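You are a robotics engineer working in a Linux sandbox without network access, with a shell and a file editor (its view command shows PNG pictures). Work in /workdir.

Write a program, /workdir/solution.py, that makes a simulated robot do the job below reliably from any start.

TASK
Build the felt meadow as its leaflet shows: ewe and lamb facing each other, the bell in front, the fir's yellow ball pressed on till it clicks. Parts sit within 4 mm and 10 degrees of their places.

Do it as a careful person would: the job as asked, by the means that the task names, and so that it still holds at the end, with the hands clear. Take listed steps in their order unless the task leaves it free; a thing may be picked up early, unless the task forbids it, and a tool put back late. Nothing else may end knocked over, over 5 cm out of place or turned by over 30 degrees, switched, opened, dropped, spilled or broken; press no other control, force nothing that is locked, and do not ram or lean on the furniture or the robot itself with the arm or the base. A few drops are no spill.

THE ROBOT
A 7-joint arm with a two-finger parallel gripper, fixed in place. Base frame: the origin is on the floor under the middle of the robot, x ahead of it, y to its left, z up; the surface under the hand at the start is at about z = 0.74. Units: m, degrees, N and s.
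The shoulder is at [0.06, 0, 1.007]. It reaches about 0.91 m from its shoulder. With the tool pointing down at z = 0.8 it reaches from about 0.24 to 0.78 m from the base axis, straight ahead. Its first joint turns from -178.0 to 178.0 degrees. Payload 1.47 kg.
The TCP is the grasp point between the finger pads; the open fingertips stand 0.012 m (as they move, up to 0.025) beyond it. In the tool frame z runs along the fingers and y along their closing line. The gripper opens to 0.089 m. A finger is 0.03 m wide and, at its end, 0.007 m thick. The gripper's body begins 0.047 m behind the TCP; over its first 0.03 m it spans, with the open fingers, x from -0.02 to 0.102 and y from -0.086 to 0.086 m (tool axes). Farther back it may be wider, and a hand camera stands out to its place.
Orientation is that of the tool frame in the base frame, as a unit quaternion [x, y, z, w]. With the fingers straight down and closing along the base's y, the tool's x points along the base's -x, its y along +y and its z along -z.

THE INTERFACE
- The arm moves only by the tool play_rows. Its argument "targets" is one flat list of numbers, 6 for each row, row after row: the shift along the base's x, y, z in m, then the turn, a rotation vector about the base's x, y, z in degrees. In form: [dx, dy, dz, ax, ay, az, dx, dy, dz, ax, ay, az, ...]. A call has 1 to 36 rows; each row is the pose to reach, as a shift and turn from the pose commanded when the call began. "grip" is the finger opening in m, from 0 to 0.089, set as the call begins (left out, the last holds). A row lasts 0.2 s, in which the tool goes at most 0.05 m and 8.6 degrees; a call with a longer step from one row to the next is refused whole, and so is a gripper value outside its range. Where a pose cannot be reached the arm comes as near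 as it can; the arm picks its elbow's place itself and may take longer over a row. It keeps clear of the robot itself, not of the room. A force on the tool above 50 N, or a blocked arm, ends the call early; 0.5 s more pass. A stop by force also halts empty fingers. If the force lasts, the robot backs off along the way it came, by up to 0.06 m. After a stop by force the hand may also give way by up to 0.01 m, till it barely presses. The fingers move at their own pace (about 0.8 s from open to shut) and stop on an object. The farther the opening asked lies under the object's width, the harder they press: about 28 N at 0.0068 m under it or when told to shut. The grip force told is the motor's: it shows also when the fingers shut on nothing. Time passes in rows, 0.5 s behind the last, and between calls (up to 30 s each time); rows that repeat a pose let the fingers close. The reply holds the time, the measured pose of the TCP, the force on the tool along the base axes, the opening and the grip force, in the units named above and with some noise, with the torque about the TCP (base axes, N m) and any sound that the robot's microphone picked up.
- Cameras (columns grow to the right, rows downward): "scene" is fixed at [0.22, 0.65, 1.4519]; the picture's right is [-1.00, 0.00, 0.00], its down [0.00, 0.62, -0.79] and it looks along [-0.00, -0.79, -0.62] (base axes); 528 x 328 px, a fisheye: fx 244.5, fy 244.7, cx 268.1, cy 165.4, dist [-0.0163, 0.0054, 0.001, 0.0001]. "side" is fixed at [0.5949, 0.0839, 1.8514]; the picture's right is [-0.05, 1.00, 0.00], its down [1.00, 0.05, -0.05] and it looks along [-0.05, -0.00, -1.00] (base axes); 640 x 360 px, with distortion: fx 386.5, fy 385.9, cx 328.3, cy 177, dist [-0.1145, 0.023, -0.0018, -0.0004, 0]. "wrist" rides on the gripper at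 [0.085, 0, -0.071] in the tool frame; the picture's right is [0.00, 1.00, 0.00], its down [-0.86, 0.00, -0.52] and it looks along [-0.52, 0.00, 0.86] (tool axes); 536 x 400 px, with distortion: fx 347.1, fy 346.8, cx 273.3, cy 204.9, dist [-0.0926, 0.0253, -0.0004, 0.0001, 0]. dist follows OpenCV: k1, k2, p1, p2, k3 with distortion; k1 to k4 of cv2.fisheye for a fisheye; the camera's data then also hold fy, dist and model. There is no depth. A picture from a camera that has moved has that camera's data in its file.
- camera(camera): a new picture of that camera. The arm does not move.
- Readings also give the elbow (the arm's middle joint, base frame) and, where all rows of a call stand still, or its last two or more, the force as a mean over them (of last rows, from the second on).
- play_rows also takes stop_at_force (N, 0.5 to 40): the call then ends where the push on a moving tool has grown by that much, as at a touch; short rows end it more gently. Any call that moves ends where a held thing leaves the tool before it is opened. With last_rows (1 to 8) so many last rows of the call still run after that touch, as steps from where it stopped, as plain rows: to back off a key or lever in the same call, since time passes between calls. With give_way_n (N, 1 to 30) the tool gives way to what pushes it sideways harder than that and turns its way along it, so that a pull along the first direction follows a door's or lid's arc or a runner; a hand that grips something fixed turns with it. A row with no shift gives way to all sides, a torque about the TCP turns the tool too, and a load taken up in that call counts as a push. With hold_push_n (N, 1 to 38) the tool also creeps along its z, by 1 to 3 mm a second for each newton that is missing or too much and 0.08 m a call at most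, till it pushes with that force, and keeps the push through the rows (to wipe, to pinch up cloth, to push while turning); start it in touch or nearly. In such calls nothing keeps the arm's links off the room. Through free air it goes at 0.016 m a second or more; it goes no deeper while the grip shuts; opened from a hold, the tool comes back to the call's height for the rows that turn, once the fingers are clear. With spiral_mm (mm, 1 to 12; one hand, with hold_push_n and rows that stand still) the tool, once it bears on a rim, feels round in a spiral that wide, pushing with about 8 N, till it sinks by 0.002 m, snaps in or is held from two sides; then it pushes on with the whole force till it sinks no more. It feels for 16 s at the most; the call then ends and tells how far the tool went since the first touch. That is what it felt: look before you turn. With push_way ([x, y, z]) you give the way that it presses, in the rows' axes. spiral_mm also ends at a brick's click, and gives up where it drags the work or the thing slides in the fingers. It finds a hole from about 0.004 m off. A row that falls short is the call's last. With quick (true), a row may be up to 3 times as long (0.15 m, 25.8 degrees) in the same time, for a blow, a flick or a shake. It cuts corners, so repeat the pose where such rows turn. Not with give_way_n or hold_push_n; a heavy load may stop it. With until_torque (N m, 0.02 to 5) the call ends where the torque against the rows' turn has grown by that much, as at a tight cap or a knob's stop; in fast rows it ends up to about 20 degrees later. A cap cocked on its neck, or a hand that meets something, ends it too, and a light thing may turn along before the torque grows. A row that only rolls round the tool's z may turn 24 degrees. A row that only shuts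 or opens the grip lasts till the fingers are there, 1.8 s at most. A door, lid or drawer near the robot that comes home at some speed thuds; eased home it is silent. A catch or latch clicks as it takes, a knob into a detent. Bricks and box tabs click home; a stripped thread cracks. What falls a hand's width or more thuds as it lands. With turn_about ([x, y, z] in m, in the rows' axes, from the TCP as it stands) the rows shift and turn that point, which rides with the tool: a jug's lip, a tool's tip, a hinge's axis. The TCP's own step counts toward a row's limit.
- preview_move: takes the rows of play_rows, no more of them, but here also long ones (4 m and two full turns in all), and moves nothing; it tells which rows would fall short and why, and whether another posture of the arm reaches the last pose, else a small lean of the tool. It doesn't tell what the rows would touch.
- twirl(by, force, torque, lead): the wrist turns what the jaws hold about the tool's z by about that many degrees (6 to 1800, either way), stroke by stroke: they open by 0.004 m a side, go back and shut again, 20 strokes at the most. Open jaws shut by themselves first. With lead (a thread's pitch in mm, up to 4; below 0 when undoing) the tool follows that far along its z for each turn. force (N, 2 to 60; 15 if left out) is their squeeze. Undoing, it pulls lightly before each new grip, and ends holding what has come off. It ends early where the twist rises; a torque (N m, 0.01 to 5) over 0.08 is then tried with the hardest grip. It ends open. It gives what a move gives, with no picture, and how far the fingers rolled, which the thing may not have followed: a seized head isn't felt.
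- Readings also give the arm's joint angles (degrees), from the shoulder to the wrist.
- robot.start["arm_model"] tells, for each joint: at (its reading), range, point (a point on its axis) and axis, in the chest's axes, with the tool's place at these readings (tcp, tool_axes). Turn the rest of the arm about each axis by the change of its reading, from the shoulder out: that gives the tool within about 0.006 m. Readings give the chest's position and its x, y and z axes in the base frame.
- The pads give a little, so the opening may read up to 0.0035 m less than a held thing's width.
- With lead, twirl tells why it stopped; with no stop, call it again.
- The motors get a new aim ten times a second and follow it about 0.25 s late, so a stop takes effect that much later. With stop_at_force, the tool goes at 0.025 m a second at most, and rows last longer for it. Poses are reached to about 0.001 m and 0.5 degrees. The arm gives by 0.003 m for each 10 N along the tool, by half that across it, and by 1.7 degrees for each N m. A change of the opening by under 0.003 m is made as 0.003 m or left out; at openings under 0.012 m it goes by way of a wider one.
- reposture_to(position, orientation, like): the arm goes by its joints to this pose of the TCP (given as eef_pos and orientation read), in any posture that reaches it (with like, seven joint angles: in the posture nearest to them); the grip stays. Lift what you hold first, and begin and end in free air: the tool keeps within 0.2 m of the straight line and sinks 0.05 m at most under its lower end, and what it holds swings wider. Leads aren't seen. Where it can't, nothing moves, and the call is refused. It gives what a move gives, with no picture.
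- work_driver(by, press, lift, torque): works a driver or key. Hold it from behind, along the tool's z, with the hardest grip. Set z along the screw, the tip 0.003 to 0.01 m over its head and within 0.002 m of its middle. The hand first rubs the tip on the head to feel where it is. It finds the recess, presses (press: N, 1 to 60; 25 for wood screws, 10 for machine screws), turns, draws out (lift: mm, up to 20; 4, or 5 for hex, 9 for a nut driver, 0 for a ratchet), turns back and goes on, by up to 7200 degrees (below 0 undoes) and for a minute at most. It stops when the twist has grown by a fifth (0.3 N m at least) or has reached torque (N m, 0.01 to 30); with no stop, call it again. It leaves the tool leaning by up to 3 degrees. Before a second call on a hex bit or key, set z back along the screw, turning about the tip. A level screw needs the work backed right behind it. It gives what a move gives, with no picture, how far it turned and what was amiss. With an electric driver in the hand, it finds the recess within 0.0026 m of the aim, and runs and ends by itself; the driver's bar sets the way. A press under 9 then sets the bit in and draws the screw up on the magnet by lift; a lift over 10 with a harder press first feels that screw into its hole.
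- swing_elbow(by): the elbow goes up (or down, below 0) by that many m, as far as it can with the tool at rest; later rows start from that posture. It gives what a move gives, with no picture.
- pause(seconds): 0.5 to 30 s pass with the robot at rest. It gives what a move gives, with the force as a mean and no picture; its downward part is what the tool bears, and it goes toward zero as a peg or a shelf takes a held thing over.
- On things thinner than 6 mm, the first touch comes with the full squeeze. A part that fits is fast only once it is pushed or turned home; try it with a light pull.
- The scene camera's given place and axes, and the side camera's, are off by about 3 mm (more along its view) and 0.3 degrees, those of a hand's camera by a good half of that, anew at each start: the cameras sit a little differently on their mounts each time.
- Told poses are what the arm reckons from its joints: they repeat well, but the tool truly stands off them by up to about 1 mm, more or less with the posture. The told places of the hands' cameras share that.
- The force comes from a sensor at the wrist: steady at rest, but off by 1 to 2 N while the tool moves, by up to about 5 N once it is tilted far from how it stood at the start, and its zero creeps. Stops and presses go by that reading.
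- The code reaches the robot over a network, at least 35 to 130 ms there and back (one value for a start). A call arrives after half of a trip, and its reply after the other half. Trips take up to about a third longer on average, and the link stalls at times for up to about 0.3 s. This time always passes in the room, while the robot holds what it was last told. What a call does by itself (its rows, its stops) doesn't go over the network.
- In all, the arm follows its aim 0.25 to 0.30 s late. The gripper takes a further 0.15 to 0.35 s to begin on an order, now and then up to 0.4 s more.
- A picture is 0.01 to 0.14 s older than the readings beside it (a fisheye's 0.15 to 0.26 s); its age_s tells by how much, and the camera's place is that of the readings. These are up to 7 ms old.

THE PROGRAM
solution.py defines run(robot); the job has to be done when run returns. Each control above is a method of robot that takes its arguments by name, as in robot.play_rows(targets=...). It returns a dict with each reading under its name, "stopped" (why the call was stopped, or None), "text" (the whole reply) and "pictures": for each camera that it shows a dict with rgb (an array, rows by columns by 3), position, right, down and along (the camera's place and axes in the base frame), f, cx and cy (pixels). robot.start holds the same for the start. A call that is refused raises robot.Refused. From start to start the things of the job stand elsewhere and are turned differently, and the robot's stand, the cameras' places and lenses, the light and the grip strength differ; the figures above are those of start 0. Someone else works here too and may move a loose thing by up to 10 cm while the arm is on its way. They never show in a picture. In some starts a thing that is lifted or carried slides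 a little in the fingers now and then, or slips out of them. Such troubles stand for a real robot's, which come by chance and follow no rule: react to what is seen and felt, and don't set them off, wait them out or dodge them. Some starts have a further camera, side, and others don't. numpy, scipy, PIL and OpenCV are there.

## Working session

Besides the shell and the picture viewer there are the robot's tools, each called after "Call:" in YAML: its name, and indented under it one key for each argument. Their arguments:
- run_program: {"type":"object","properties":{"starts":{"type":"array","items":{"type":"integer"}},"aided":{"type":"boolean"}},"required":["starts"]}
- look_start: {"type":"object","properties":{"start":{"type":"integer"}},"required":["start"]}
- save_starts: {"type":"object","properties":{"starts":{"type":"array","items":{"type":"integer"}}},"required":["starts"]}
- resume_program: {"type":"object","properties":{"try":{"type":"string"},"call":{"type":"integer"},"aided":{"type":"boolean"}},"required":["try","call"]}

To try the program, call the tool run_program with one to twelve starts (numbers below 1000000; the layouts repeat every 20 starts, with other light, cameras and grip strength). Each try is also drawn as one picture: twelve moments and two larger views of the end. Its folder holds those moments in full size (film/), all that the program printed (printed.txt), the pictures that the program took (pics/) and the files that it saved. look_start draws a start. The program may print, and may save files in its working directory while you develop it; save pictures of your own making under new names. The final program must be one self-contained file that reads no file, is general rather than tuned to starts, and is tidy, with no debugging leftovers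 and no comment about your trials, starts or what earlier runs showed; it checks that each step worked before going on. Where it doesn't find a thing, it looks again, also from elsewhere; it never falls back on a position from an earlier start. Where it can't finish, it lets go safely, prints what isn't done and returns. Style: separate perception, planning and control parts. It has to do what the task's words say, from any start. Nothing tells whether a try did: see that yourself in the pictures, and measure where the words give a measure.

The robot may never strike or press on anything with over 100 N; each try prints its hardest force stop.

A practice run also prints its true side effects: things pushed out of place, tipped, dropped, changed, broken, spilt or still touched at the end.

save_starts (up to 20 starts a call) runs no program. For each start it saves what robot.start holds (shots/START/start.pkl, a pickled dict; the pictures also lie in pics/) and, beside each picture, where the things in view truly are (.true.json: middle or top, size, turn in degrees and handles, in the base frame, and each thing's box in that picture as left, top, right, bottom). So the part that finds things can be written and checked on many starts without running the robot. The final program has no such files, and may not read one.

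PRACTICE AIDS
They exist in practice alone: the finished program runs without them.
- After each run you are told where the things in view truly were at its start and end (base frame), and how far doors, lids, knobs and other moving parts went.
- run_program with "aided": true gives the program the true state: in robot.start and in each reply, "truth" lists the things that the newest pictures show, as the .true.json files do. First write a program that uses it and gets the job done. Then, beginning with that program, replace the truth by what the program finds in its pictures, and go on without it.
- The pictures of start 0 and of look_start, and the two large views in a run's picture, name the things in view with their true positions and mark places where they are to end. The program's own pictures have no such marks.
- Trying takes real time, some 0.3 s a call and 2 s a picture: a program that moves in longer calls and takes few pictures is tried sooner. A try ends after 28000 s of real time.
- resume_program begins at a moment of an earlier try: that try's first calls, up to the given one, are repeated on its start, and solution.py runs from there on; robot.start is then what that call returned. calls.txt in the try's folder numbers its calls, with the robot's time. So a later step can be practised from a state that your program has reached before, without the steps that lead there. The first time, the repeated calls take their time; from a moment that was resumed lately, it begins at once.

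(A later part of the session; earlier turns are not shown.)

View /workdir/runs/020_start4/film.png

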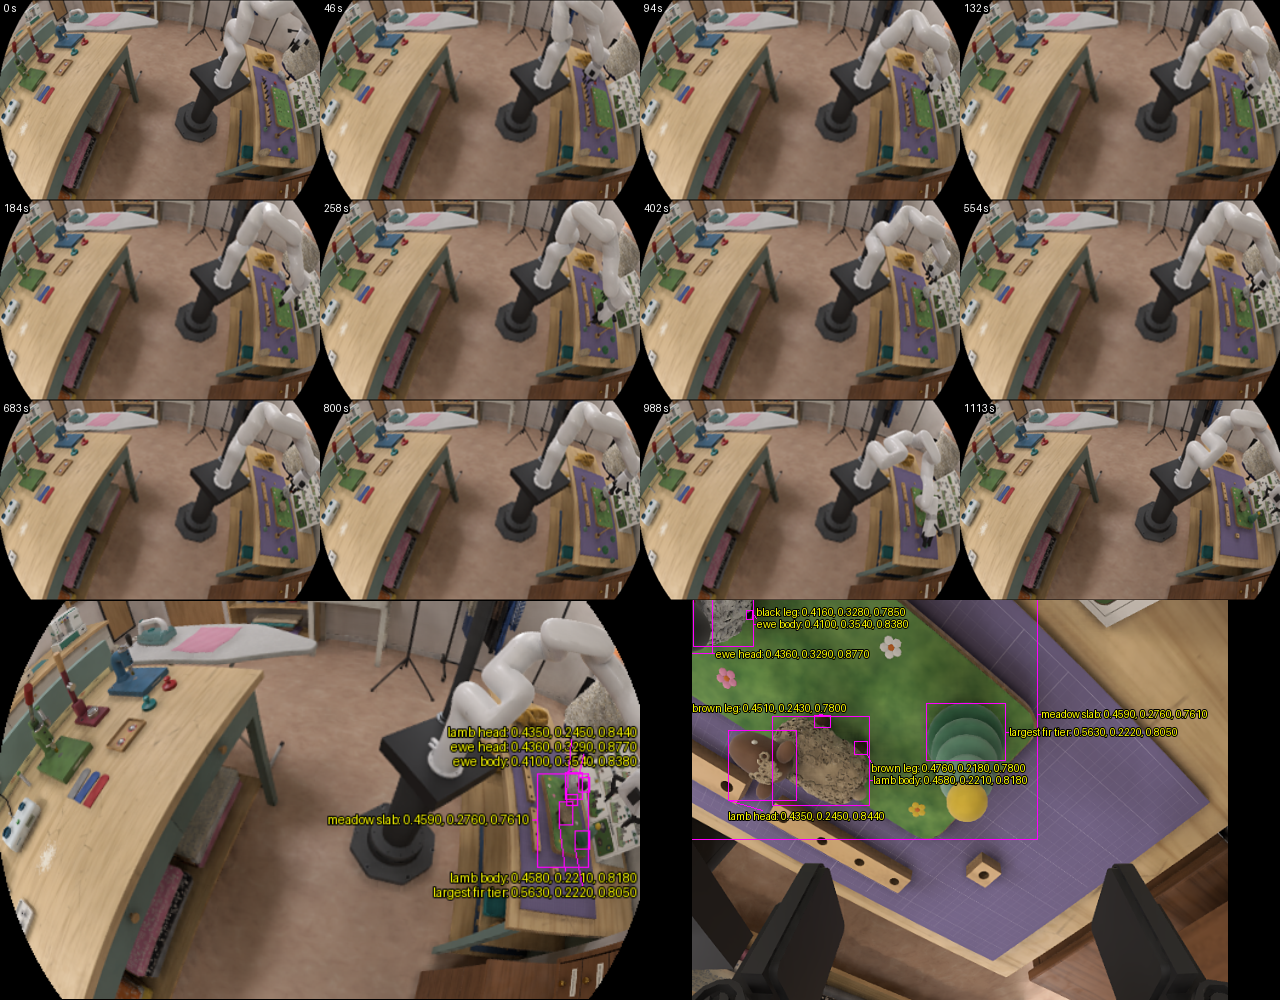

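```bash
cd /workdir && ls && wc -l src/*.py dev/*.py && cat mk.sh && cat src/00_head.py src/10_parts.py
```

```text
data
dev
mk.sh
pics
runs
shots
solution.py
src
start0
tmp
    76 src/00_head.py
   286 src/10_parts.py
   521 src/20_vision.py
   104 src/25_scene.py
   366 src/30_plan.py
    87 src/40_arm.py
   343 src/50_job.py
    62 dev/armv1.py
    50 dev/base.py
    25 dev/cam.py
    49 dev/ds.py
    69 dev/exp.py
    60 dev/lib.py
    81 dev/shapefit.py
     2 dev/show.py
    76 dev/trace.py
  2257 total
#!/bin/bash
cd /workdir; if [ "$1" = final ]; then cat src/*.py > solution.py; else cat src/*.py dev/trace.py > solution.py; fi; python -c "exec(open('solution.py').read())" && wc -l solution.py
"""Builds the felt meadow: ewe, lamb and fir on the green slab.

Lengths are in mm and angles in degrees; a pose is a 4 x 4 matrix in the robot's base frame.
The file has five sections: the parts, perception, planning, control and the job itself.
"""
from dataclasses import dataclass, field
from functools import lru_cache
from itertools import product

import cv2
import numpy as np
from scipy import ndimage
from scipy.spatial import ConvexHull
from scipy.spatial.transform import Rotation

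UP = np.array([0.0, 0.0, 1.0])


class Trouble(Exception):
    """A step did not go as planned; the job looks again and goes on from what it sees."""


def pose(at=(0, 0, 0), rot=np.eye(3)):
    """One pose, or a stack of them."""
    out = np.zeros(np.broadcast_shapes(np.shape(at)[:-1], rot.shape[:-2]) + (4, 4))
    out[..., :3, :3], out[..., :3, 3], out[..., 3, 3] = rot, at, 1
    return out


def turn(axis, degrees):
    return Rotation.from_rotvec(np.multiply.outer(np.radians(degrees), axis)).as_matrix()


def carry(by, points):
    """The points, moved by a pose."""
    return np.asarray(points, float) @ by[:3, :3].T + by[:3, 3]


def shifted(start, by):
    return pose(start[..., :3, 3] + by, start[..., :3, :3])


def raised(start, by):
    return shifted(start, np.multiply.outer(by, UP))


def inverse(of):
    return np.linalg.inv(of)


def unit(vector):
    return vector / np.maximum(np.linalg.norm(vector, axis=-1, keepdims=True), 1e-9)


def wrap(degrees):
    return (degrees + 180) % 360 - 180


def heading(vector):
    return np.degrees(np.arctan2(vector[..., 1], vector[..., 0]))


def angle_between(a, b):
    return np.degrees(np.arccos(np.clip((unit(a) * unit(b)).sum(-1), -1, 1)))


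def gap(a, b):
    """The distance between two poses' origins."""
    return float(np.linalg.norm(a[:3, 3] - b[:3, 3]))


def swing(a, b):
    """The turn from one pose to another, as a rotation vector."""
    return Rotation.from_matrix(b[..., :3, :3] @ np.swapaxes(a[..., :3, :3], -1, -2)).as_rotvec(degrees=True)


# ---------------------------------------------------------------------------------------------
# The parts: what they look like, where they may be held and where the leaflet puts them.
# A part's origin is the middle of its underside; z is up and x is the way an animal faces.
# ---------------------------------------------------------------------------------------------

TABLE_TOP, MAT_TOP, SLAB_HEIGHT = 740.0, 749.0, 23.0
HOLE_DEPTH = 13.0


def oval(size, at, power=(2.0, 2.0), taper=0.0, steps=16, floor=0.0):
    """Points on a superellipsoid, cut off flat at the floor."""
    u, v = np.meshgrid(np.linspace(-np.pi / 2, np.pi / 2, steps // 2 + 1),
                       np.linspace(0, 2 * np.pi, steps, endpoint=False))
    ray = np.stack([np.sin(u), np.cos(u) * np.cos(v), np.cos(u) * np.sin(v)], -1).reshape(-1, 3)
    along, around = power
    girth = (abs(ray[:, 1:]) ** around).sum(1) ** (along / around)
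    points = ray * (abs(ray[:, :1]) ** along + girth[:, None]) ** (-1 / along)
    points[:, 1] *= 1 - taper * points[:, 0]
    return np.maximum(points * size + at, [-np.inf, -np.inf, floor])


def lathe(profile, at=(0, 0), steps=32):
    """Points on a round body from its (radius, height) profile."""
    angle = np.linspace(0, 2 * np.pi, steps, endpoint=False)
    return np.vstack([np.c_[at[0] + r * np.cos(angle), at[1] + r * np.sin(angle), np.full(steps, z)]
                      for r, z in profile])


def square(profile, at=(0, 0)):
    """Points on a square post from its (half width, height) profile."""
    return np.array([[at[0] + i * w, at[1] + j * w, z] for w, z in profile for i in (-1, 1) for j in (-1, 1)])


def box(xs, ys, zs):
    return np.array(list(product(xs, ys, zs)), float)


class Piece:
    """A convex piece of a part. One that faces a way is a flat mark on the part, such as a hole."""

    def __init__(self, points, colours, faces=None, weight=1.0):
        self.colours, self.weight = tuple(colours.split()), weight
        self.faces = None if faces is None else np.array(faces, float)
        if faces is not None:
            points = np.vstack([points, points - 0.1 * self.faces])
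        self.hull = ConvexHull(points)
        self.corners = points[self.hull.vertices]
        self.planes = np.unique(self.hull.equations.round(6), axis=0)
        self.middle = (points.min(0) + points.max(0)) / 2
        self.radius = np.linalg.norm(points - self.middle, axis=1).max()

    def entry(self, start, way, grown=0.0):
        """How far along its way each ray enters the piece; infinite where it misses."""
        start, way = np.broadcast_arrays(start, way)
        out = np.full(len(way), np.inf)
        near = np.linalg.norm(np.cross(self.middle - start, way), axis=1) < self.radius + 2 * grown
        slope = way[near] @ self.planes[:, :3].T + 1e-12
        reach = (grown - self.planes[:, 3] - start[near] @ self.planes[:, :3].T) / slope
        first, last = np.where(slope < 0, reach, -np.inf).max(1), np.where(slope > 0, reach, np.inf).min(1)
        out[near] = np.where(first < last, first, np.inf)
        return out

    def covers(self, points):
        return (points @ self.planes[:, :3].T + self.planes[:, 3]).max(1) < (0.0 if self.faces is None else 0.5)

    def dots(self, count):
        """Points spread over the surface, their normals, and the area that each stands for."""
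        triangles = self.hull.points[self.hull.simplices]
        areas = np.linalg.norm(np.cross(*(triangles[:, 1:] - triangles[:, :1]).transpose(1, 0, 2)), axis=1) / 2
        order = np.lexsort((heading(triangles.mean(1)), (triangles.mean(1)[:, 2] / 3).round()))
        chosen = order[np.searchsorted(np.cumsum(areas[order]), (np.arange(count) + 0.5) / count * areas.sum())]
        mix = np.random.default_rng(0).dirichlet([1, 1, 1], count)
        return (np.einsum("nk,nkd->nd", mix, triangles[chosen]), self.hull.equations[chosen, :3],
                np.full(count, areas.sum() / count))


@dataclass(eq=False)
class Hold:
    """A way to grip a part: where the pads meet it and how wide it is there."""
    at: tuple
    width: float
    bites: tuple                # how far the fingertips may reach past that place, best first
    ways: tuple = ()            # headings of the closing line in the part; any, if none is given
    squeeze: float = None       # soft parts are held at this much under their width, others firmly


@dataclass(eq=False)
class Part:
    name: str
    pieces: list
    holds: list = field(default_factory=list)
    round: bool = False
    reversible: bool = False    # the same when turned over
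    paint: object = None        # gives the colours of a point on the first piece, where they vary

    def __post_init__(self):
        self.corners = np.maximum(np.vstack([piece.corners for piece in self.pieces]), [-np.inf, -np.inf, 0])
        self.middle = self.pieces[0].middle
        self.radius = np.linalg.norm(self.corners - self.middle, axis=1).max()
        self.height = self.corners[:, 2].max()
        self.colours = self.pieces[0].colours
        dots, self.palette = [], []
        for piece in self.pieces:
            points, normals, areas = piece.dots(360 if piece is self.pieces[0] else 50)
            bare = np.ones(len(points), bool) if piece.faces is None else normals @ piece.faces > 0.9
            for other in self.pieces:
                if other is not piece and piece.faces is None:
                    bare &= ~other.covers(points)
            for point, normal, area in zip(points[bare], normals[bare], areas[bare]):
                painted = self.paint and piece is self.pieces[0]
                colours = tuple(self.paint(point).split()) if painted else piece.colours
                if colours not in self.palette:
                    self.palette.append(colours)
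                dots.append([*point, *normal, area * piece.weight, self.palette.index(colours)])
        dots = np.array(dots, np.float32)
        self.dots, self.normals, self.areas, self.shades = dots[:, :3], dots[:, 3:6], dots[:, 6], dots[:, 7].astype(int)


def four(half_x, half_y, at=(0, 0)):
    return [(at[0] + i * half_x, at[1] + j * half_y) for i in (-1, 1) for j in (-1, 1)]


def hole(radius, z, at=(0, 0), faces=1, weight=2.0):
    return Piece(lathe([(radius, z)], at, 24), "shade dark", (0, 0, faces), weight)


def socket(z, at=(0, 0), faces=1):
    return Piece(square([(4.1, z)], at), "shade dark brown wood", (0, 0, faces), 2.0)


def leg(name, colour, radius, length, width, bite):
    profile = [(radius - 1.8, 0), (radius, 1.8), (radius, length - 1.8), (radius - 1.8, length)]
    return Part(name, [Piece(lathe(profile, steps=20), colour)],
                [Hold((0, 0, length - 7), width, (bite, 7, 4))], round=True, reversible=True)


def neck(x, seat, top, half):
    return Piece(square([(half, seat), (half, top - 0.8), (half - 0.8, top)], (x, 0)), "wood", weight=4.0)


def head(name, size, power, taper, level, ear, eye, colour, curls, width):
    pieces = [Piece(oval(size, (0, 0, level), power, taper, 28), f"{colour} {curls}"), socket(0, (-8.8, 0), -1)]
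    for side in (-1, 1):
        pieces.append(Piece(oval((4.6, 8.5, 2.5), np.multiply(ear, (1, side, 1))), colour, weight=1.5))
        pieces.append(Piece(oval((1.6, 1.6, 1.6), np.multiply(eye, (1, side, 1)), steps=10), "white", weight=3.0))

    def paint(point):
        if point[2] > 1.75 * level and -14 < point[0] < -4:
            return curls
        return f"{colour} {curls}" if point[2] > 1.4 * level and point[0] < 4 else colour

    cheeks = Hold((-1, 0, level), width, (9, 5), (90, -90))
    ends = Hold((0, 0, level), 2 * size[0], (8, 5), (0, 180))
    brow = Hold((3, 0, level + 2), width - 0.7, (7, 4), (90, -90))
    ears = Hold((ear[0], 0, ear[2]), 2 * (ear[1] + 8.7), (7,), (90, -90))
    return Part(name, pieces, [cheeks, ends, brow, ears], paint=paint)


def tier(name, rim, top, width):
    profile = [(rim - 1.2, 0), (rim, 1.5), (rim - 0.4, 7), (top, 20)]
    return Part(name, [Piece(lathe(profile, steps=40), "fir"), hole(4.3, 20), hole(4.3, 0, faces=-1)],
                [Hold((0, 0, 5.5), width, (4, 2.5))], round=True)


def ball(name, colour, radius, level):
    """A felt ball, which flattens where it stands on its hole."""
    return Part(name, [Piece(oval((radius,) * 3, (0, 0, level), steps=28, floor=-radius), colour)],
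                [Hold((0, 0, level), 2 * radius, (level - 1.5, 3), squeeze=5.5)], round=True)


EWE_AT, LAMB_AT, FIR_AT = (-90, 20), (35, -40), (112, 35)
EWE_HOLES, LAMB_HOLES = four(23, 13.5, EWE_AT), four(17.48, 10.26, LAMB_AT)
SLAB_HOLES = np.array(EWE_HOLES + LAMB_HOLES + [FIR_AT])
SLAB = Part("slab", [Piece(np.vstack([lathe([(22, 22.5), (22, SLAB_HEIGHT)], at, 16) for at in four(135, 55)]), "grass", weight=0.3),
                     Piece(np.vstack([lathe([(25, 0), (25, 22)], at, 16) for at in four(135, 55)]), "grass wood brown", weight=0)]
            + [hole(radius, SLAB_HEIGHT, at) for radius, at in zip([5.5] * 4 + [4.6] * 4 + [5.0], SLAB_HOLES)])
BLACK_LEG = leg("black leg", "dark", 5.25, 52, 10.8, 11)
BROWN_LEG = leg("brown leg", "brown", 4.4, 42, 9.2, 8)
EWE = Part("ewe's body",
           [Piece(oval((46.4, 28, 27.1), (0, 0, 25.4), (3.18, 3.17), steps=32), "white"), neck(27, 52.6, 71.5, 3.76),
            Piece(lathe([(2.55, 49.3), (2.55, 58.1), (1.8, 58.9)], (-34.2, 0), 12), "wood", weight=4.0),
            Piece(lathe([(10.1, 43), (10.1, 52.6)], (27, 0), 16), "white")]
           + [hole(5.8, 0, at, -1) for at in four(23, 13.5)],
           [Hold((0, 0, 25.4), 52.4, (13, 8), (90, -90))])
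LAMB = Part("lamb's body",
            [Piece(oval((35.7, 21.3, 20.3), (0, 0, 19.7), (3.04, 3.31), steps=32), "beige"), neck(20.5, 39.9, 51.7, 3.6),
             Piece(oval((5.5, 4.5, 7.8), (-35.5, 0, 26.6)), "beige", weight=2.0),
             Piece(lathe([(10.6, 31), (10.6, 39.9)], (20.5, 0), 16), "beige")]
            + [hole(4.9, 0, at, -1) for at in four(17.48, 10.26)],
            [Hold((0, 0, 19.7), 40.0, (11, 7), (90, -90))])
EWE_HEAD = head("ewe's head", (21.9, 13.0, 14.9), (2.53, 2.64), 0.11, 13.2, (-12, 18.5, 19.4), (6.15, 11.0, 18.7),
                "dark", "white", 26.8)
LAMB_HEAD = head("lamb's head", (19.0, 11.4, 13.65), (2.49, 2.45), 0.12, 11.8, (-12, 16.6, 17), (6, 9.9, 17),
                 "brown", "beige", 22.8)
COLLAR = Part("collar", [Piece(lathe([(12.6, 0), (13.8, 1.4), (13.8, 6.6), (12.6, 8)]), "red"), socket(8), socket(0, faces=-1),
                         Piece(oval((3.3, 3.3, 3.3), (17.7, 0, 4)), "yellow cloth wood", weight=4.0)],
              [Hold((0, 0, 5), 24.0, (4.5, 3), (90, -90))], reversible=True)
POMPOM = ball("tail pompom", "white", 9.0, 6.0)
BALL = ball("yellow ball", "yellow cloth", 11.0, 7.3)
TIERS = [tier("largest tier", 29, 14.8, 57.2), tier("large tier", 24.5, 13.1, 48.4),
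         tier("small tier", 20, 11.1, 38.8), tier("smallest tier", 15.5, 8.9, 30.4)]
TRUNK = Part("trunk", [Piece(lathe([(2.4, 0), (4.04, 1.65), (4.04, 125.35), (2.4, 127)], steps=16), "wood"),
                       Piece(lathe([(8.7, 14.4), (8.7, 34.6)], steps=20), "brown")],
             [Hold((0, 0, 105), 8.0, (18, 8, 4))], round=True)

# The purple board on which the kit is laid out, with its racks for the legs and two stands.
BOARD = Part("board", [Piece(box((-360, 360), (-170, 170), (0, 9)), "mat"),
                       Piece(box((-175, -15), (-124, -96), (9, 23)), "wood"),
                       Piece(box((15, 175), (-124, -96), (9, 23)), "wood"),
                       Piece(box((216, 244), (-54, -26), (9, 26)), "wood"),
                       Piece(lathe([(9, 9), (9, 16)], (-225, 25)), "wood", weight=0)])
STANDS = {BLACK_LEG: [pose((x, -110, 13)) for x in (-161, -117, -73, -29)],
          BROWN_LEG: [pose((x, -110, 13)) for x in (29, 73, 117, 161)],
          TRUNK: [pose((230, -40, 13))],
          COLLAR: [pose((-225, 25, 16), turn(UP, 10))]}


@dataclass(eq=False)
class Seat:
    """A place that the leaflet gives to a part."""
    part: Part
    base: Part
    at: np.ndarray              # the part's pose on its base
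    depth: float                # how far it sinks after it first meets the base
    enough: float               # how far in it must be before it may be let go
    mouth: tuple = (0, 0, 0)    # the point of the part that meets the base


SEATS = [
    *(Seat(BLACK_LEG, SLAB, pose((*at, SLAB_HEIGHT - HOLE_DEPTH)), HOLE_DEPTH, 6) for at in EWE_HOLES),
    *(Seat(BROWN_LEG, SLAB, pose((*at, SLAB_HEIGHT - HOLE_DEPTH)), HOLE_DEPTH, 6) for at in LAMB_HOLES),
    Seat(EWE, SLAB, pose((*EWE_AT, 53)), 9, 6),
    Seat(LAMB, SLAB, pose((*LAMB_AT, 43), turn(UP, 180)), 9, 6),
    Seat(POMPOM, EWE, pose((-34.2, 0, 49.3)), 9.6, 6),
    Seat(COLLAR, EWE, pose((27, 0, 52.6)), 18.9, 10),
    Seat(EWE_HEAD, EWE, pose((35.8, 0, 60.6)), 10.9, 7, (-8.8, 0, 0)),
    Seat(LAMB_HEAD, LAMB, pose((29.3, 0, 39.9)), 11.8, 7, (-8.8, 0, 0)),
    Seat(TRUNK, SLAB, pose((*FIR_AT, SLAB_HEIGHT - HOLE_DEPTH)), HOLE_DEPTH, 9),
    *(Seat(part, TRUNK, pose((0, 0, z)), 127 - z, 22) for part, z in zip(TIERS, (36.5, 56.5, 76.5, 96.5))),
    Seat(BALL, TRUNK, pose((0, 0, 117)), 10, 3),
]

# The hand, in the tool frame.
CAMERA_AT = np.array([85.0, 0.0, -70.7])
CAMERA_DIP = 58.85
CAMERA = pose(CAMERA_AT, turn([0, 1.0, 0], CAMERA_DIP - 90) @ turn(UP, 90))
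WIDEST = 88.0
PAD = 15.5                      # half the width of a finger


def fingertip(opening):
    """How far the fingertips stand beyond the TCP; they swing forward as they close."""
    return np.sqrt(55.0 ** 2 - (opening / 2 - 8.935) ** 2) - 30.04


def fingers(opening):
    """The corner points of each finger's end, its root and its link to the palm."""
    y, z = opening / 2, fingertip(opening)
    end = np.vstack([box((-12, 12), (y, y + 7), (z,)), box((-PAD, PAD), (y, y + 7.5), (z - 2,)),
                     box((-PAD, PAD), (y, y + 15), (z - 38,))])
    root = np.vstack([box((-PAD, PAD), (y, y + 15), (z - 38,)), box((-17, 17), (y + 4, y + 29), (z - 58,))])
    link = np.vstack([box((-19, 19), (y + 4, y + 33), (z - 58, z - 66)), box((-19, 19), (14, 44), (-85,))])
    return [points * (1, side, 1) for side in (-1, 1) for points in (end, root, link)]


def finger_edges(opening):
    """The straight edges of a fingertip that the camera sees against the bench."""
    edges = [((-14, 0, -22), (-14, 0, -5)), ((-10, 0, -1.65), (10, 0, -1.65)),
             ((13.6, 3.2, 0.25), (13.6, 6, 0.25)), ((15, 7.7, -4), (15, 7.7, -14))]
    return np.add(edges, (0, opening / 2, fingertip(opening)))


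# The rest of the hand: palm, camera, cable box, body and wrist.
HAND = [box((-20, 20), (-45, 45), (-47, -85)), box((20, 108), (-24, 24), (-58, -100)),
        box((-62, -40), (-30, 30), (-88, -130)), lathe([(42, -77), (42, -190)], steps=12),
        lathe([(50, -190), (50, -350)], steps=12)]


def furniture(x, y):
    """The heights of what stands round the board, in its frame: leaflet, laundry, cabinet and wall."""
    leaflet = np.where(abs(x) < 260, np.clip((y - 190) / 0.6, 0, 290), 0)
    laundry = np.clip(1.2 * (-418 - x), 0, 95)
    walls = (x > 405) & (y > 140) | (x > 472) & (y > -80) | (y > 390)
    return TABLE_TOP + np.maximum(leaflet, laundry) + 2000 * walls
```

```bash
cd /workdir && cat src/20_vision.py
```

```text
# ---------------------------------------------------------------------------------------------
# Perception: the parts' shapes are fitted to pictures of the wrist camera.
# ---------------------------------------------------------------------------------------------

# Mean and spread of (log brightness, warmth, violet), measured from the board's own colour.
COLOURS = {
    "mat": ((-0.05, 0.00, 0.00), (0.35, 0.07, 0.035)),
    "grass": ((-0.07, 0.43, -0.65), (0.30, 0.08, 0.050)),
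    "fir": ((-0.27, 0.02, -0.49), (0.26, 0.08, 0.085)),
    "wood": ((0.12, 0.66, -0.25), (0.36, 0.07, 0.022)),
    "beige": ((0.10, 0.48, -0.23), (0.30, 0.05, 0.018)),
    "brown": ((-0.38, 0.67, -0.15), (0.30, 0.09, 0.028)),
    "white": ((0.42, 0.19, -0.19), (0.26, 0.07, 0.022)),
    "dark": ((-0.65, 0.17, -0.18), (0.32, 0.07, 0.028)),
    "red": ((-0.25, 1.08, 0.33), (0.30, 0.16, 0.110)),
    "yellow": ((0.03, 1.12, -0.52), (0.30, 0.22, 0.075)),
    "cloth": ((-0.15, 1.10, -0.39), (0.42, 0.14, 0.045)),
    "shade": ((-1.35, 0.40, -0.35), (0.35, 0.40, 0.220)),
}
ODD_COLOUR = 0.15               # the likelihood of a colour that is none of these


def tones(rgb):
    logs = np.log(cv2.GaussianBlur(rgb.astype(np.float32), (0, 0), 0.6) + 10)
    red, green, blue = logs.transpose(2, 0, 1)
    return np.dstack([logs.mean(2), red - blue, (red + blue) / 2 - green])


def board_tone(rgb):
    """The colour of the purple board in this picture, or None if little of it shows."""
    tone = tones(rgb)
    purple = (tone[..., 2] > 0.11) & (tone[..., 1] < 0.3) & (tone[..., 0] > 3.8)
    return np.median(tone[purple], axis=0) if purple.mean() > 0.04 else None


def evenly_lit(tone):
    """The tones without the patches of light and shade that show on the board and the grass."""
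    small = tone[::4, ::4]
    board = (abs(small[..., 2]) < 0.06) & (abs(small[..., 1]) < 0.4)
    grass = (abs(small[..., 2] + 0.65) < 0.07) & (small[..., 1] > 0.3) & (small[..., 0] > -0.6)
    known = np.float32(board | grass)
    light = (small - grass[..., None] * np.float32(COLOURS["grass"][0])) * known[..., None] * np.float32([1, 1, 0])
    wide = cv2.GaussianBlur(light, (0, 0), 20) / (cv2.GaussianBlur(known, (0, 0), 20)[..., None] + 0.02)
    local = (cv2.GaussianBlur(light, (0, 0), 6) + 0.05 * wide) / (cv2.GaussianBlur(known, (0, 0), 6)[..., None] + 0.05)
    return tone - cv2.resize(np.maximum(local, wide), tone.shape[1::-1])


@dataclass(eq=False)
class Thing:
    """A part at the pose where it was last seen."""
    part: Part
    pose: np.ndarray

    @property
    def middle(self):
        return carry(self.pose, self.part.middle)

    @property
    def tilt(self):
        return float(angle_between(self.pose[:3, 2], UP))


class View:
    """A picture with its camera. The mount is the camera's pose in the tool frame."""

    def __init__(self, picture, tool, opening, tone, mount):
        self.focal = np.array([picture["f"], picture["fy"]])
        self.centre = np.array([picture["cx"], picture["cy"]])
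        self.distortion = np.array(picture["dist"], float)
        self.tones = tones(picture["rgb"]) - np.float32(tone)
        self.size = np.array(self.tones.shape[1::-1])
        layers, likely = cv2.split(evenly_lit(self.tones)), {}
        for name, (means, spreads) in COLOURS.items():
            misfit = 1 + sum(((layer - mean) / spread) ** 2 for layer, mean, spread in zip(layers, means, spreads)) / 6
            likely[name] = cv2.pow(misfit, -5) / float(np.prod(spreads))
        total = sum(likely.values()) + ODD_COLOUR
        self._chances = {name: (value / total * 255).astype(np.uint8) for name, value in likely.items()}
        self._mixes, self.tool, self.opening = {}, tool, opening
        self.remount(mount)
        self.clear = ~self.shadow([carry(tool, points) for points in fingers(opening)], 3)

    def remount(self, mount):
        self.pose = self.tool @ mount
        self.at = self.pose[:3, 3]

    def chance(self, colours):
        """For each pixel, the chance that it has one of these colours."""
        if colours not in self._mixes:
            share = sum(self._chances[name].astype(np.float32) for name in colours) / 255
            self._mixes[colours] = 2 * share / (1 + share)
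        return self._mixes[colours]

    def flat(self, points):
        """The points on the camera's unit image plane, and their depths."""
        local = (points - self.at) @ self.pose[:3, :3]
        depth = np.maximum(local[..., 2:], 5.0)
        return local[..., :2] / depth, depth

    def pixels(self, points):
        flat = self.flat(points)[0]
        x, y = flat[..., 0], flat[..., 1]
        k1, k2, p1, p2, k3 = self.distortion
        r2 = np.minimum(x * x + y * y, 1.5)
        bend = 1 + r2 * (k1 + r2 * (k2 + r2 * k3))
        return np.stack([x * bend + 2 * p1 * x * y + p2 * (r2 + 2 * x * x),
                         y * bend + p1 * (r2 + 2 * y * y) + 2 * p2 * x * y], -1) * self.focal + self.centre

    def on_level(self, pixels, z):
        """Where the rays through these pixels meet a level plane."""
        lens = np.array([[self.focal[0], 0, self.centre[0]], [0, self.focal[1], self.centre[1]], [0, 0, 1]])
        flat = cv2.undistortPoints(np.reshape(pixels, (-1, 1, 2)).astype(float), lens, self.distortion)[:, 0]
        rays = np.c_[flat, np.ones(len(flat))] @ self.pose[:3, :3].T
        return self.at + rays * ((z - self.at[2]) / np.minimum(rays[:, 2], -1e-3))[:, None]

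    def shadow(self, shapes, margin):
        """The pixels that these convex point sets cover."""
        mask = np.zeros(self.size[::-1], np.uint8)
        for points in shapes:
            outline = cv2.convexHull(np.clip(self.pixels(points), -5000, 5000).round().astype(np.int32))
            cv2.fillConvexPoly(mask, outline, 1)
        return cv2.dilate(mask, np.ones((2 * margin + 1,) * 2, np.uint8)) > 0

    def read(self, image, pixels):
        """An image's values at these pixels; zero outside it."""
        grid = pixels.reshape(len(pixels), -1, 2).astype(np.float32)
        values = cv2.remap(image, grid[..., 0], grid[..., 1], cv2.INTER_LINEAR)
        return values.reshape(pixels.shape[:-1] + image.shape[2:])

    def shows(self, points, margin=3):
        """Whether the points lie in the picture and not behind the fingers."""
        pixels = self.pixels(points)
        inside = ((pixels >= margin) & (pixels < self.size - margin)).all(-1)
        column, row = np.clip(pixels, 0, self.size - 1).astype(int).T
        return inside & self.clear[row, column]


def first_hits(eye, points, pieces, place, grown=0.0):
    """For each piece, how far beyond each point the line of sight enters it."""
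    back = inverse(place)
    start, local = carry(back, eye), carry(back, points)
    distance = np.linalg.norm(local - start, axis=1)
    return [piece.entry(start, unit(local - start), grown) - distance for piece in pieces]


def in_the_way(view, thing, others):
    """Those of the others that overlap a thing in this view."""
    def cone(of):
        way = of.middle - view.at
        return way, np.degrees(np.arcsin(min(1.0, of.part.radius / np.linalg.norm(way))))

    way, width = cone(thing)
    return [other for other in others if other is not thing
            and angle_between(way, cone(other)[0]) < width + cone(other)[1]]


def unhidden(view, points, others):
    seen = view.shows(points)
    for other in others:
        solids = [piece for piece in other.part.pieces if piece.faces is None]
        for beyond in first_hits(view.at, points, solids, other.pose, 0.6):
            seen &= beyond > -2.0
    return seen


def outline(view, thing, others):
    """The edges of a thing that this view should show: (piece, points, outward normals in the picture)."""
    pieces = thing.part.pieces
    for piece in pieces:
        corners = carry(thing.pose, piece.corners)
        turned_away = piece.faces is not None and (thing.pose[:3, :3] @ piece.faces) @ unit(view.at - corners[0]) < 0.3
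        if turned_away or not piece.weight:
            continue
        flat = view.flat(corners)[0] * view.focal
        ring = cv2.convexHull(flat.astype(np.float32), returnPoints=False)[:, 0]
        sides = flat[np.roll(ring, -1)] - flat[ring]
        lengths = np.linalg.norm(sides, axis=1) + 1e-9
        ends = np.cumsum(lengths)
        marks = np.arange(0.3, ends[-1], max(2.0, ends[-1] / 300))
        side = np.searchsorted(ends, marks)
        share = (1 - (ends[side] - marks) / lengths[side])[:, None]
        points = corners[ring[side]] * (1 - share) + corners[np.roll(ring, -1)[side]] * share
        normals = sides[side][:, ::-1] * (1, -1) / lengths[side, None]
        seen = unhidden(view, points, others)
        solids = [other for other in pieces if other is not piece and other.faces is None and other.weight]
        for other, beyond in zip(solids, first_hits(view.at, points, solids, thing.pose)):
            seen &= np.isinf(beyond) if other.colours[0] == piece.colours[0] else beyond > -1.0
        if seen.any():
            yield piece, points[seen], normals[seen]


def find_edges(view, chance, points, normals, reach):
    """Along each normal, the offset in pixels of the nearest fitting edge, and its strength."""
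    steps = np.arange(-reach - 3, reach + 3.1, 0.5)
    lines = view.pixels(points)[:, None] + normals[:, None] * steps[:, None]
    across = (normals[:, ::-1] * (1, -1))[:, None]
    tone = sum(view.read(view.tones, lines + k * across) for k in (-1, 0, 1)) * np.array([1.0, 2.1, 2.45]) / 3
    sums = np.cumsum(sum(view.read(chance, lines + k * across) for k in (-1, 0, 1)) / 3, axis=1)
    slope = np.linalg.norm(tone[:, 7:-5] - tone[:, 5:-7], axis=2)
    step = np.clip((sums[:, 5:-7] - sums[:, :-12] - sums[:, 11:-1] + sums[:, 6:-6]) / 5, 0, 1)
    steps = steps[6:-6]
    merit = slope * (0.12 + step) * np.exp(-(steps / reach) ** 2)
    rows, best = np.arange(len(points)), np.clip(merit.argmax(1), 1, len(steps) - 2)
    before, peak, after = (slope[rows, best + k] for k in (-1, 0, 1))
    nudge = 0.25 * np.clip((before - after) / np.minimum(before - 2 * peak + after, -1e-6), -2, 2)
    return steps[best] + nudge, np.minimum(peak / 0.12, 1) * (0.25 + step[rows, best])


def misfits(view, chance, points, normals, reach):
    """For points on an edge: how their pixels move with them, how far off the edge is seen, and their weights."""
    offsets, strengths = find_edges(view, chance, points, normals, reach)
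    flat, depth = view.flat(points)
    slopes = np.c_[normals, -(normals * flat).sum(1)] @ view.pose[:3, :3].T * view.focal[0] / depth
    return slopes, offsets, 0.6 * strengths / (1 + (offsets / max(0.8, reach / 2.5)) ** 2)


def levers(points, slopes, pivot):
    """How the misfits change with a shift (mm) and a turn (degrees) about the pivot."""
    return np.c_[slopes, np.radians(np.cross(points - pivot, slopes))]


def nudged(start, step, pivot):
    rot = Rotation.from_rotvec(step[3:6], degrees=True).as_matrix()
    return pose(pivot + step[:3] - rot @ pivot, rot) @ start


def refine(thing, views, others, spread, reaches=(6, 4, 2.5, 2), axes=np.eye(3), pivot=None):
    """The thing moved to fit the edges in the views. The spread tells how far it may be off along and
    about the axes, which pass through a point of the part."""
    pivot = thing.part.middle if pivot is None else pivot
    to_axes = np.kron(np.eye(2), axes.T) / np.array(spread, float)[:, None]
    fitted, moved = Thing(thing.part, thing.pose), np.zeros(6)
    near = [in_the_way(view, thing, others) for view in views]
    for reach in reaches:
        centre = carry(fitted.pose, pivot)
        normal, pull = np.zeros((7, 7)), np.zeros(7)
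        normal[:6, :6] = to_axes.T @ to_axes
        normal[6, 6] = 8.0      # blur makes all edges lie a little farther out or in
        pull[:6] = -normal[:6, :6] @ moved
        for view, blockers in zip(views, near):
            for piece, points, normals in outline(view, fitted, blockers):
                slopes, offsets, weights = misfits(view, view.chance(piece.colours), points, normals, reach)
                rows = np.c_[levers(points, slopes, centre), np.ones(len(points))]
                normal += piece.weight * rows.T @ (rows * weights[:, None])
                pull += piece.weight * rows.T @ (offsets * weights)
        step = np.linalg.solve(normal, pull)[:6]
        fitted.pose, moved = nudged(fitted.pose, step, centre), moved + step
    return fitted


@dataclass
class Match:
    seen: float                 # how much of the thing the best view shows
    fill: float                 # how well the colours agree there
    edge: float                 # how much of its outline lies on a fitting edge

    @property
    def score(self):
        return self.fill * self.edge

    @property
    def good(self):
        return self.seen > 0.15 and self.fill > 0.45 and self.edge > 0.4


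def match(thing, views, others):
    """How well the views agree with a thing at its pose."""
    part = thing.part
    points, normals = carry(thing.pose, part.dots), part.normals @ thing.pose[:3, :3].T
    seen, fills, edges = 0.0, np.zeros(2), np.zeros(2)
    for view in views:
        blockers = in_the_way(view, thing, others)
        facing = part.areas * np.clip((normals * unit(view.at - points)).sum(1) - 0.2, 0, 1)
        weights = facing * unhidden(view, points, blockers)
        if not weights.any():
            continue
        solids = [piece for piece in part.pieces if piece.faces is None]
        weights = weights * (np.min(first_hits(view.at, points, solids, thing.pose), axis=0) > -1.5)
        seen = max(seen, weights.sum() / facing.sum())
        pixels, weights = view.pixels(points), weights / np.linalg.norm(view.at - thing.middle) ** 2
        for shade, colours in enumerate(part.palette):
            mine = part.shades == shade
            fills += (view.read(view.chance(colours), pixels[mine]) * weights[mine]).sum(), weights[mine].sum()
        for piece, rim, outward in outline(view, thing, blockers):
            offsets, strengths = find_edges(view, view.chance(piece.colours), rim, outward, 3)
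            edges += piece.weight * np.array([(np.minimum(strengths / 0.6, 1) * np.exp(-(offsets / 1.8) ** 2)).sum(), len(rim)])
    return Match(seen, fills[0] / max(fills[1], 1e-12), edges[0] / max(edges[1], 1.0))


def rectangle(views, colour, z):
    """The pose and size of the rectangle round the largest patch of a colour, or None."""
    points = []
    for view in views:
        patch = cv2.morphologyEx(np.uint8((view.chance((colour,)) > 0.7) & view.clear), cv2.MORPH_OPEN, np.ones((5, 5)))
        count, labels, stats, _ = cv2.connectedComponentsWithStats(patch)
        if count > 1 and stats[1:, 4].max() > 3000:
            rows, columns = np.nonzero(labels[::2, ::2] == 1 + stats[1:, 4].argmax())
            points.append(view.on_level(2 * np.c_[columns, rows], z)[:, :2])
    if not points:
        return None
    (x, y), size, angle = cv2.minAreaRect(np.vstack(points).astype(np.float32))
    return pose((x, y, z), turn(UP, angle + (90 if size[1] > size[0] else 0))), sorted(size, reverse=True)


def flat_thing(part, views, others, z):
    """The board or the slab, lying at this height, if the views show its whole length and width."""
    top = part.pieces[0].corners
    found = rectangle(views, part.colours[0], z + top[:, 2].max())
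    if found is None or np.abs(np.array(found[1]) - np.ptp(top, axis=0)[:2]).max() > 25:
        return None
    ways = [Thing(part, found[0] @ pose((0, 0, -top[:, 2].max()), turn(UP, yaw))) for yaw in (0, 180)]
    ways = [refine(way, views, others, (8, 8, 0.1, 0.01, 0.01, 3), (8, 5, 3, 2)) for way in ways]
    return max(ways, key=lambda way: match(way, views, others).score)


def calibrate(views):
    """The camera's mount, fitted to the outline of the open fingertips."""
    mount, moved = CAMERA, np.zeros(6)
    stiffness = np.diag(1 / np.array([2, 2, 3, 0.1, 0.1, 0.2]) ** 2)
    for reach in (12, 6, 3, 2):
        normal, pull = stiffness.copy(), -stiffness @ moved
        for view in views:
            view.remount(mount)
            chance = view.chance(("dark", "shade"))
            for side, ends in product((-1, 1), finger_edges(view.opening)):
                points = carry(view.tool, np.linspace(*ends, 12) * (1, side, 1))
                along = unit(np.diff(view.flat(points[[0, -1]])[0], axis=0)).repeat(len(points), 0)
                slopes, offsets, weights = misfits(view, chance, points, along[:, ::-1] * (side, -side), reach)
                rows = -levers(points, slopes, view.at) @ np.kron(np.eye(2), view.pose[:3, :3])
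                normal += rows.T @ (rows * weights[:, None])
                pull += rows.T @ (offsets * weights)
        step = np.linalg.solve(normal, pull)
        mount, moved = mount @ nudged(np.eye(4), step, np.zeros(3)), moved + step
    for view in views:
        view.remount(mount)
    return mount


def trust(view, others):
    """How much a pixel's colour tells: nothing on the fingers and on known things, and little beside the
    board, where bench and floor have colours like the parts'."""
    shapes = [carry(other.pose, piece.corners) for other in others if other.part not in (BOARD, SLAB)
              for piece in other.part.pieces if piece.faces is None]
    board = next(other for other in others if other.part is BOARD)
    tiles = [carry(board.pose, box((x, x + 90), (y, y + 85), (9,))) for x in range(-360, 360, 90) for y in range(-170, 170, 85)]
    on_board = view.shadow([tile for tile in tiles if np.abs(view.flat(tile)[0]).max() < 3], 0)
    return np.where(on_board, 1, 0.3).astype(np.float32) * (view.clear & ~view.shadow(shapes, 1))


def blobs(view, part, others, relief):
    """Places where this view shows a patch of about the part's colour and size, with their strengths."""
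    girth = np.sqrt(part.areas.sum() / 4) * view.focal[0] / max(view.at[2] - MAT_TOP, 100)
    chance = view.chance(part.colours) * trust(view, others)
    response = cv2.GaussianBlur(chance, (0, 0), girth / 3.5) - cv2.GaussianBlur(chance, (0, 0), girth / 1.2)
    rows, columns = np.nonzero((response > 0.08) & (response == ndimage.maximum_filter(response, int(girth) | 1)))
    if not len(rows):
        return []
    pixels = np.c_[columns, rows]
    rise = min(part.middle[2], part.radius / 2)
    points = view.on_level(pixels, MAT_TOP + rise)
    points = view.at + (points - view.at) * ((view.at[2] - relief.height(points) - rise)
                                             / (view.at[2] - points[:, 2]))[:, None]
    return [(point, strength) for point, strength in zip(points, response[rows, columns]) if relief.on_table(point)]


def stances(part, count):
    """Orientations for a part that may lie any way, with so many ways to tip; the upright ones come first."""
    index = np.arange(count)
    tips, sides = np.degrees(np.arccos(1 - 2 * index / (count - 1))), index * 137.5
    axes = np.c_[np.cos(np.radians(sides)), np.sin(np.radians(sides)), np.zeros(count)]
    tipped = Rotation.from_rotvec(axes * tips[:, None], degrees=True).as_matrix()
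    return (tipped[:, None] @ turn(UP, np.arange(0, 360, 360 if part.round else 18))).reshape(-1, 3, 3)


class Search:
    """Scores many poses of a part at once by the colours on which its surface would fall."""

    def __init__(self, part, views, others, relief):
        self.part, self.views, self.relief = part, views, relief
        self.votes = []
        for view in views:
            votes, weight = np.array([2 * view.chance(colours) - 1 for colours in part.palette]), trust(view, others)
            self.votes.append(np.pad(votes * np.where(votes > 0, weight, weight > 0), [(0, 0), (1, 1), (1, 1)]))

    def score(self, rots, middles):
        """The scores, and the middles raised or lowered so that the part rests on what is under it."""
        dots = np.maximum(self.part.dots, [-np.inf, -np.inf, 0])
        points = np.float32(dots - self.part.middle) @ np.float32(rots).transpose(0, 2, 1)
        middles = middles.copy()
        middles[:, 2] = (self.relief.height(points + np.float32(middles)[:, None]) - points[..., 2]).max(1)
        points += middles[:, None]
        total = 0
        for view, votes in zip(self.views, self.votes):
            facing = np.maximum(np.einsum("hd,hdk->hk", unit(view.at - middles), rots) @ self.part.normals.T, 0)
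            column, row = np.moveaxis(np.clip(view.pixels(points) + 1.5, 0, view.size + 1).astype(int), -1, 0)
            total = total + (facing * votes[self.part.shades, row, column]) @ self.part.areas
        return total, middles

    def climb(self, rot, middle, steepest):
        """The best pose near a given one that is tipped by no more than so much."""
        rng, best = np.random.default_rng(0), (-np.inf, rot, middle)
        for width in (1.0, 1.0, 0.7, 0.5, 0.35, 0.25, 0.15):
            rots = Rotation.from_rotvec(rng.normal(0, 14 * width, (50, 3)), degrees=True).as_matrix() @ best[1]
            rots[angle_between(rots[:, :, 2], UP) > steepest] = best[1]
            scores, middles = self.score(rots, best[2] + rng.normal(0, (2 + self.part.radius / 8) * width, (50, 3)))
            best = max(best, (scores.max(), rots[scores.argmax()], middles[scores.argmax()]), key=lambda b: b[0])
        return best

    def poses(self, near, count):
        """The best poses near a point: about upright, either way round, and a few that are turned otherwise."""
        part = self.part
        rots = stances(part, 90 if part.round else 40)
        scores, middles = self.score(rots, np.tile(near, (len(rots), 1)))
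        likeness = lambda a, b: a[:, 2] @ b[:, 2] if part.round else (np.trace(a.T @ b) - 1) / 2
        _, rot, middle = self.climb(rots[scores[:1 if part.round else 20].argmax()], near, 25)
        upright = [self.climb(turn(UP, yaw) @ rot, middle, 25) for yaw in ((0,) if part.round else (0, 180))]
        starts = []
        for index in np.argsort(-scores):
            if len(starts) < 2 * count and all(likeness(rots[index], rots[other]) < 0.8 for other in starts):
                starts.append(index)
        tipped = sorted((self.climb(rots[index], middles[index], 180) for index in starts), key=lambda b: -b[0])
        return [Thing(part, pose(middle - rot @ part.middle, rot)) for _, rot, middle in upright + tipped[:count]]


def turned_over(thing):
    return Thing(thing.part, thing.pose @ pose((0, 0, thing.part.height), turn([1.0, 0, 0], 180)))


def right_way_up(thing):
    return turned_over(thing) if thing.part.reversible and thing.tilt > 90 else thing


def stood_up(thing):
    """The thing turned upright about its middle, the shortest way."""
    axis = unit(np.cross(thing.pose[:3, 2], UP) + (1e-6, 0, 0))
    return Thing(thing.part, nudged(thing.pose, np.r_[0, 0, 0, axis * thing.tilt], thing.middle))


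def standing(thing, views, others, relief):
    """The fit of a thing as standing upright on what is under it."""
    thing = stood_up(thing)
    thing.pose[2, 3] = relief.height(thing.pose[:3, 3])
    return refine(thing, views, others, (5, 5, 0.3, 0.05, 0.05, 0.01 if thing.part.round else 10))


def rivals(thing):
    """Poses in which a part has much the same outline."""
    turns = [(180, 0, 0)] if thing.part.round else [(0, 0, 180), (180, 0, 0), (0, 180, 0), (90, 0, 0), (-90, 0, 0)]
    return [Thing(thing.part, thing.pose @ nudged(np.eye(4), np.r_[0, 0, 0, by], thing.part.middle)) for by in turns]


def neighbours(thing):
    """Poses a little way off on every side."""
    steps = np.vstack([sign * np.diag([4, 4, 0, 13, 13, 0])[[0, 1, 3, 4]] for sign in (-1, 1)])
    return [Thing(thing.part, nudged(thing.pose, step, thing.middle)) for step in steps]


def hole_way(ball, views, others):
    """The way that a ball's hole faces, if a view shows it as a dark spot; else None."""
    ways = stances(ball.part, 600)[:, :, 2]
    across = unit(np.cross(ways, (0.31, 0.57, 0.76)))
    around = [np.cos(k) * across + np.sin(k) * np.cross(ways, across) for k in np.arange(8) * np.pi / 4]
    spots = np.array([[unit(ways + size * side) for side in around] for size in (0.15, 0.62)])
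    points = ball.middle + ball.part.holds[0].width / 2 * spots
    darkness = np.zeros(len(ways))
    for view in views:
        inner, outer = view.read(view.tones[..., 0], view.pixels(points))
        seen = (ways @ unit(view.at - ball.middle) > 0.55) & unhidden(view, points[0, 0], in_the_way(view, ball, others))
        darkness += seen * (np.sort(outer, axis=0)[1] - inner.mean(0))
    return ways[darkness.argmax()] if darkness.max() > 0.2 else None


def locate_ball(part, views, near, others, relief):
    """A ball stands upright unless its hole shows."""
    start = Search(part, views, others, relief).poses(near, 1)[0]
    ball = refine(start, views, others, (5, 5, 2.5, 0.01, 0.01, 0.01), (6, 4, 3, 2.5, 2))
    rating, way = match(ball, views, others), hole_way(ball, views, others)
    if way is not None:
        axis = unit(np.cross(way, UP) + (1e-6, 0, 0))
        return Thing(part, nudged(ball.pose, np.r_[0, 0, 0, axis * angle_between(way, -UP)], ball.middle)), rating
    return (standing(ball, views, others, relief) if len(views) == 1 else ball), rating


def locate(part, views, near, others, relief, count=4, earlier=()):
    """The pose near a point that fits the views best, and its match; upright, unless they say otherwise."""
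    if part in (POMPOM, BALL):
        return locate_ball(part, views, near, others, relief)

    def fit(start):
        thing = right_way_up(refine(start, views, others, (5, 5, 2.5, 12, 12, 12), (12, 9, 6, 4, 3, 2)))
        return thing, match(thing, views, others)

    def merit(pair):
        return pair[1].score * (1.04 if pair[0].tilt < 10 else 1)

    fits = [fit(start) for start in Search(part, views, others, relief).poses(near, count) + list(earlier)]
    for alike, steepest in ((neighbours, 35), (rivals, 180), (neighbours, 180))[:count - 1]:
        if max(map(merit, fits)) < 0.7:
            fits += map(fit, alike(max(fits, key=lambda pair: merit(pair) * (pair[0].tilt < steepest))[0]))
    thing, rating = max(fits, key=merit)
    if thing.tilt < 6 and abs(thing.pose[2, 3] - relief.height(thing.pose[:3, 3])) < 3:
        thing = standing(thing, views, others, relief)
    return thing, rating


def find(part, views, others, relief):
    """The best fit of a part anywhere in the views, or None."""
    spots = sorted((spot for view in views for spot in blobs(view, part, others, relief)), key=lambda spot: -spot[1])
    tried, best = [], None
    for point, _ in spots:
        if len(tried) < 6 and all(np.linalg.norm((point - other)[:2]) > 0.6 * part.radius for other in tried):
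            tried.append(point)
            showing = sorted((view for view in views if view.shows(point[None])[0]),
                             key=lambda view: np.linalg.norm(view.at - point))
            found = locate(part, showing[:2], point, others, relief, 3) if showing else None
            if found and found[1].good and (best is None or found[1].score > best[1].score):
                best = found
            if best and best[1].score > 0.7:
                break
    return best
```

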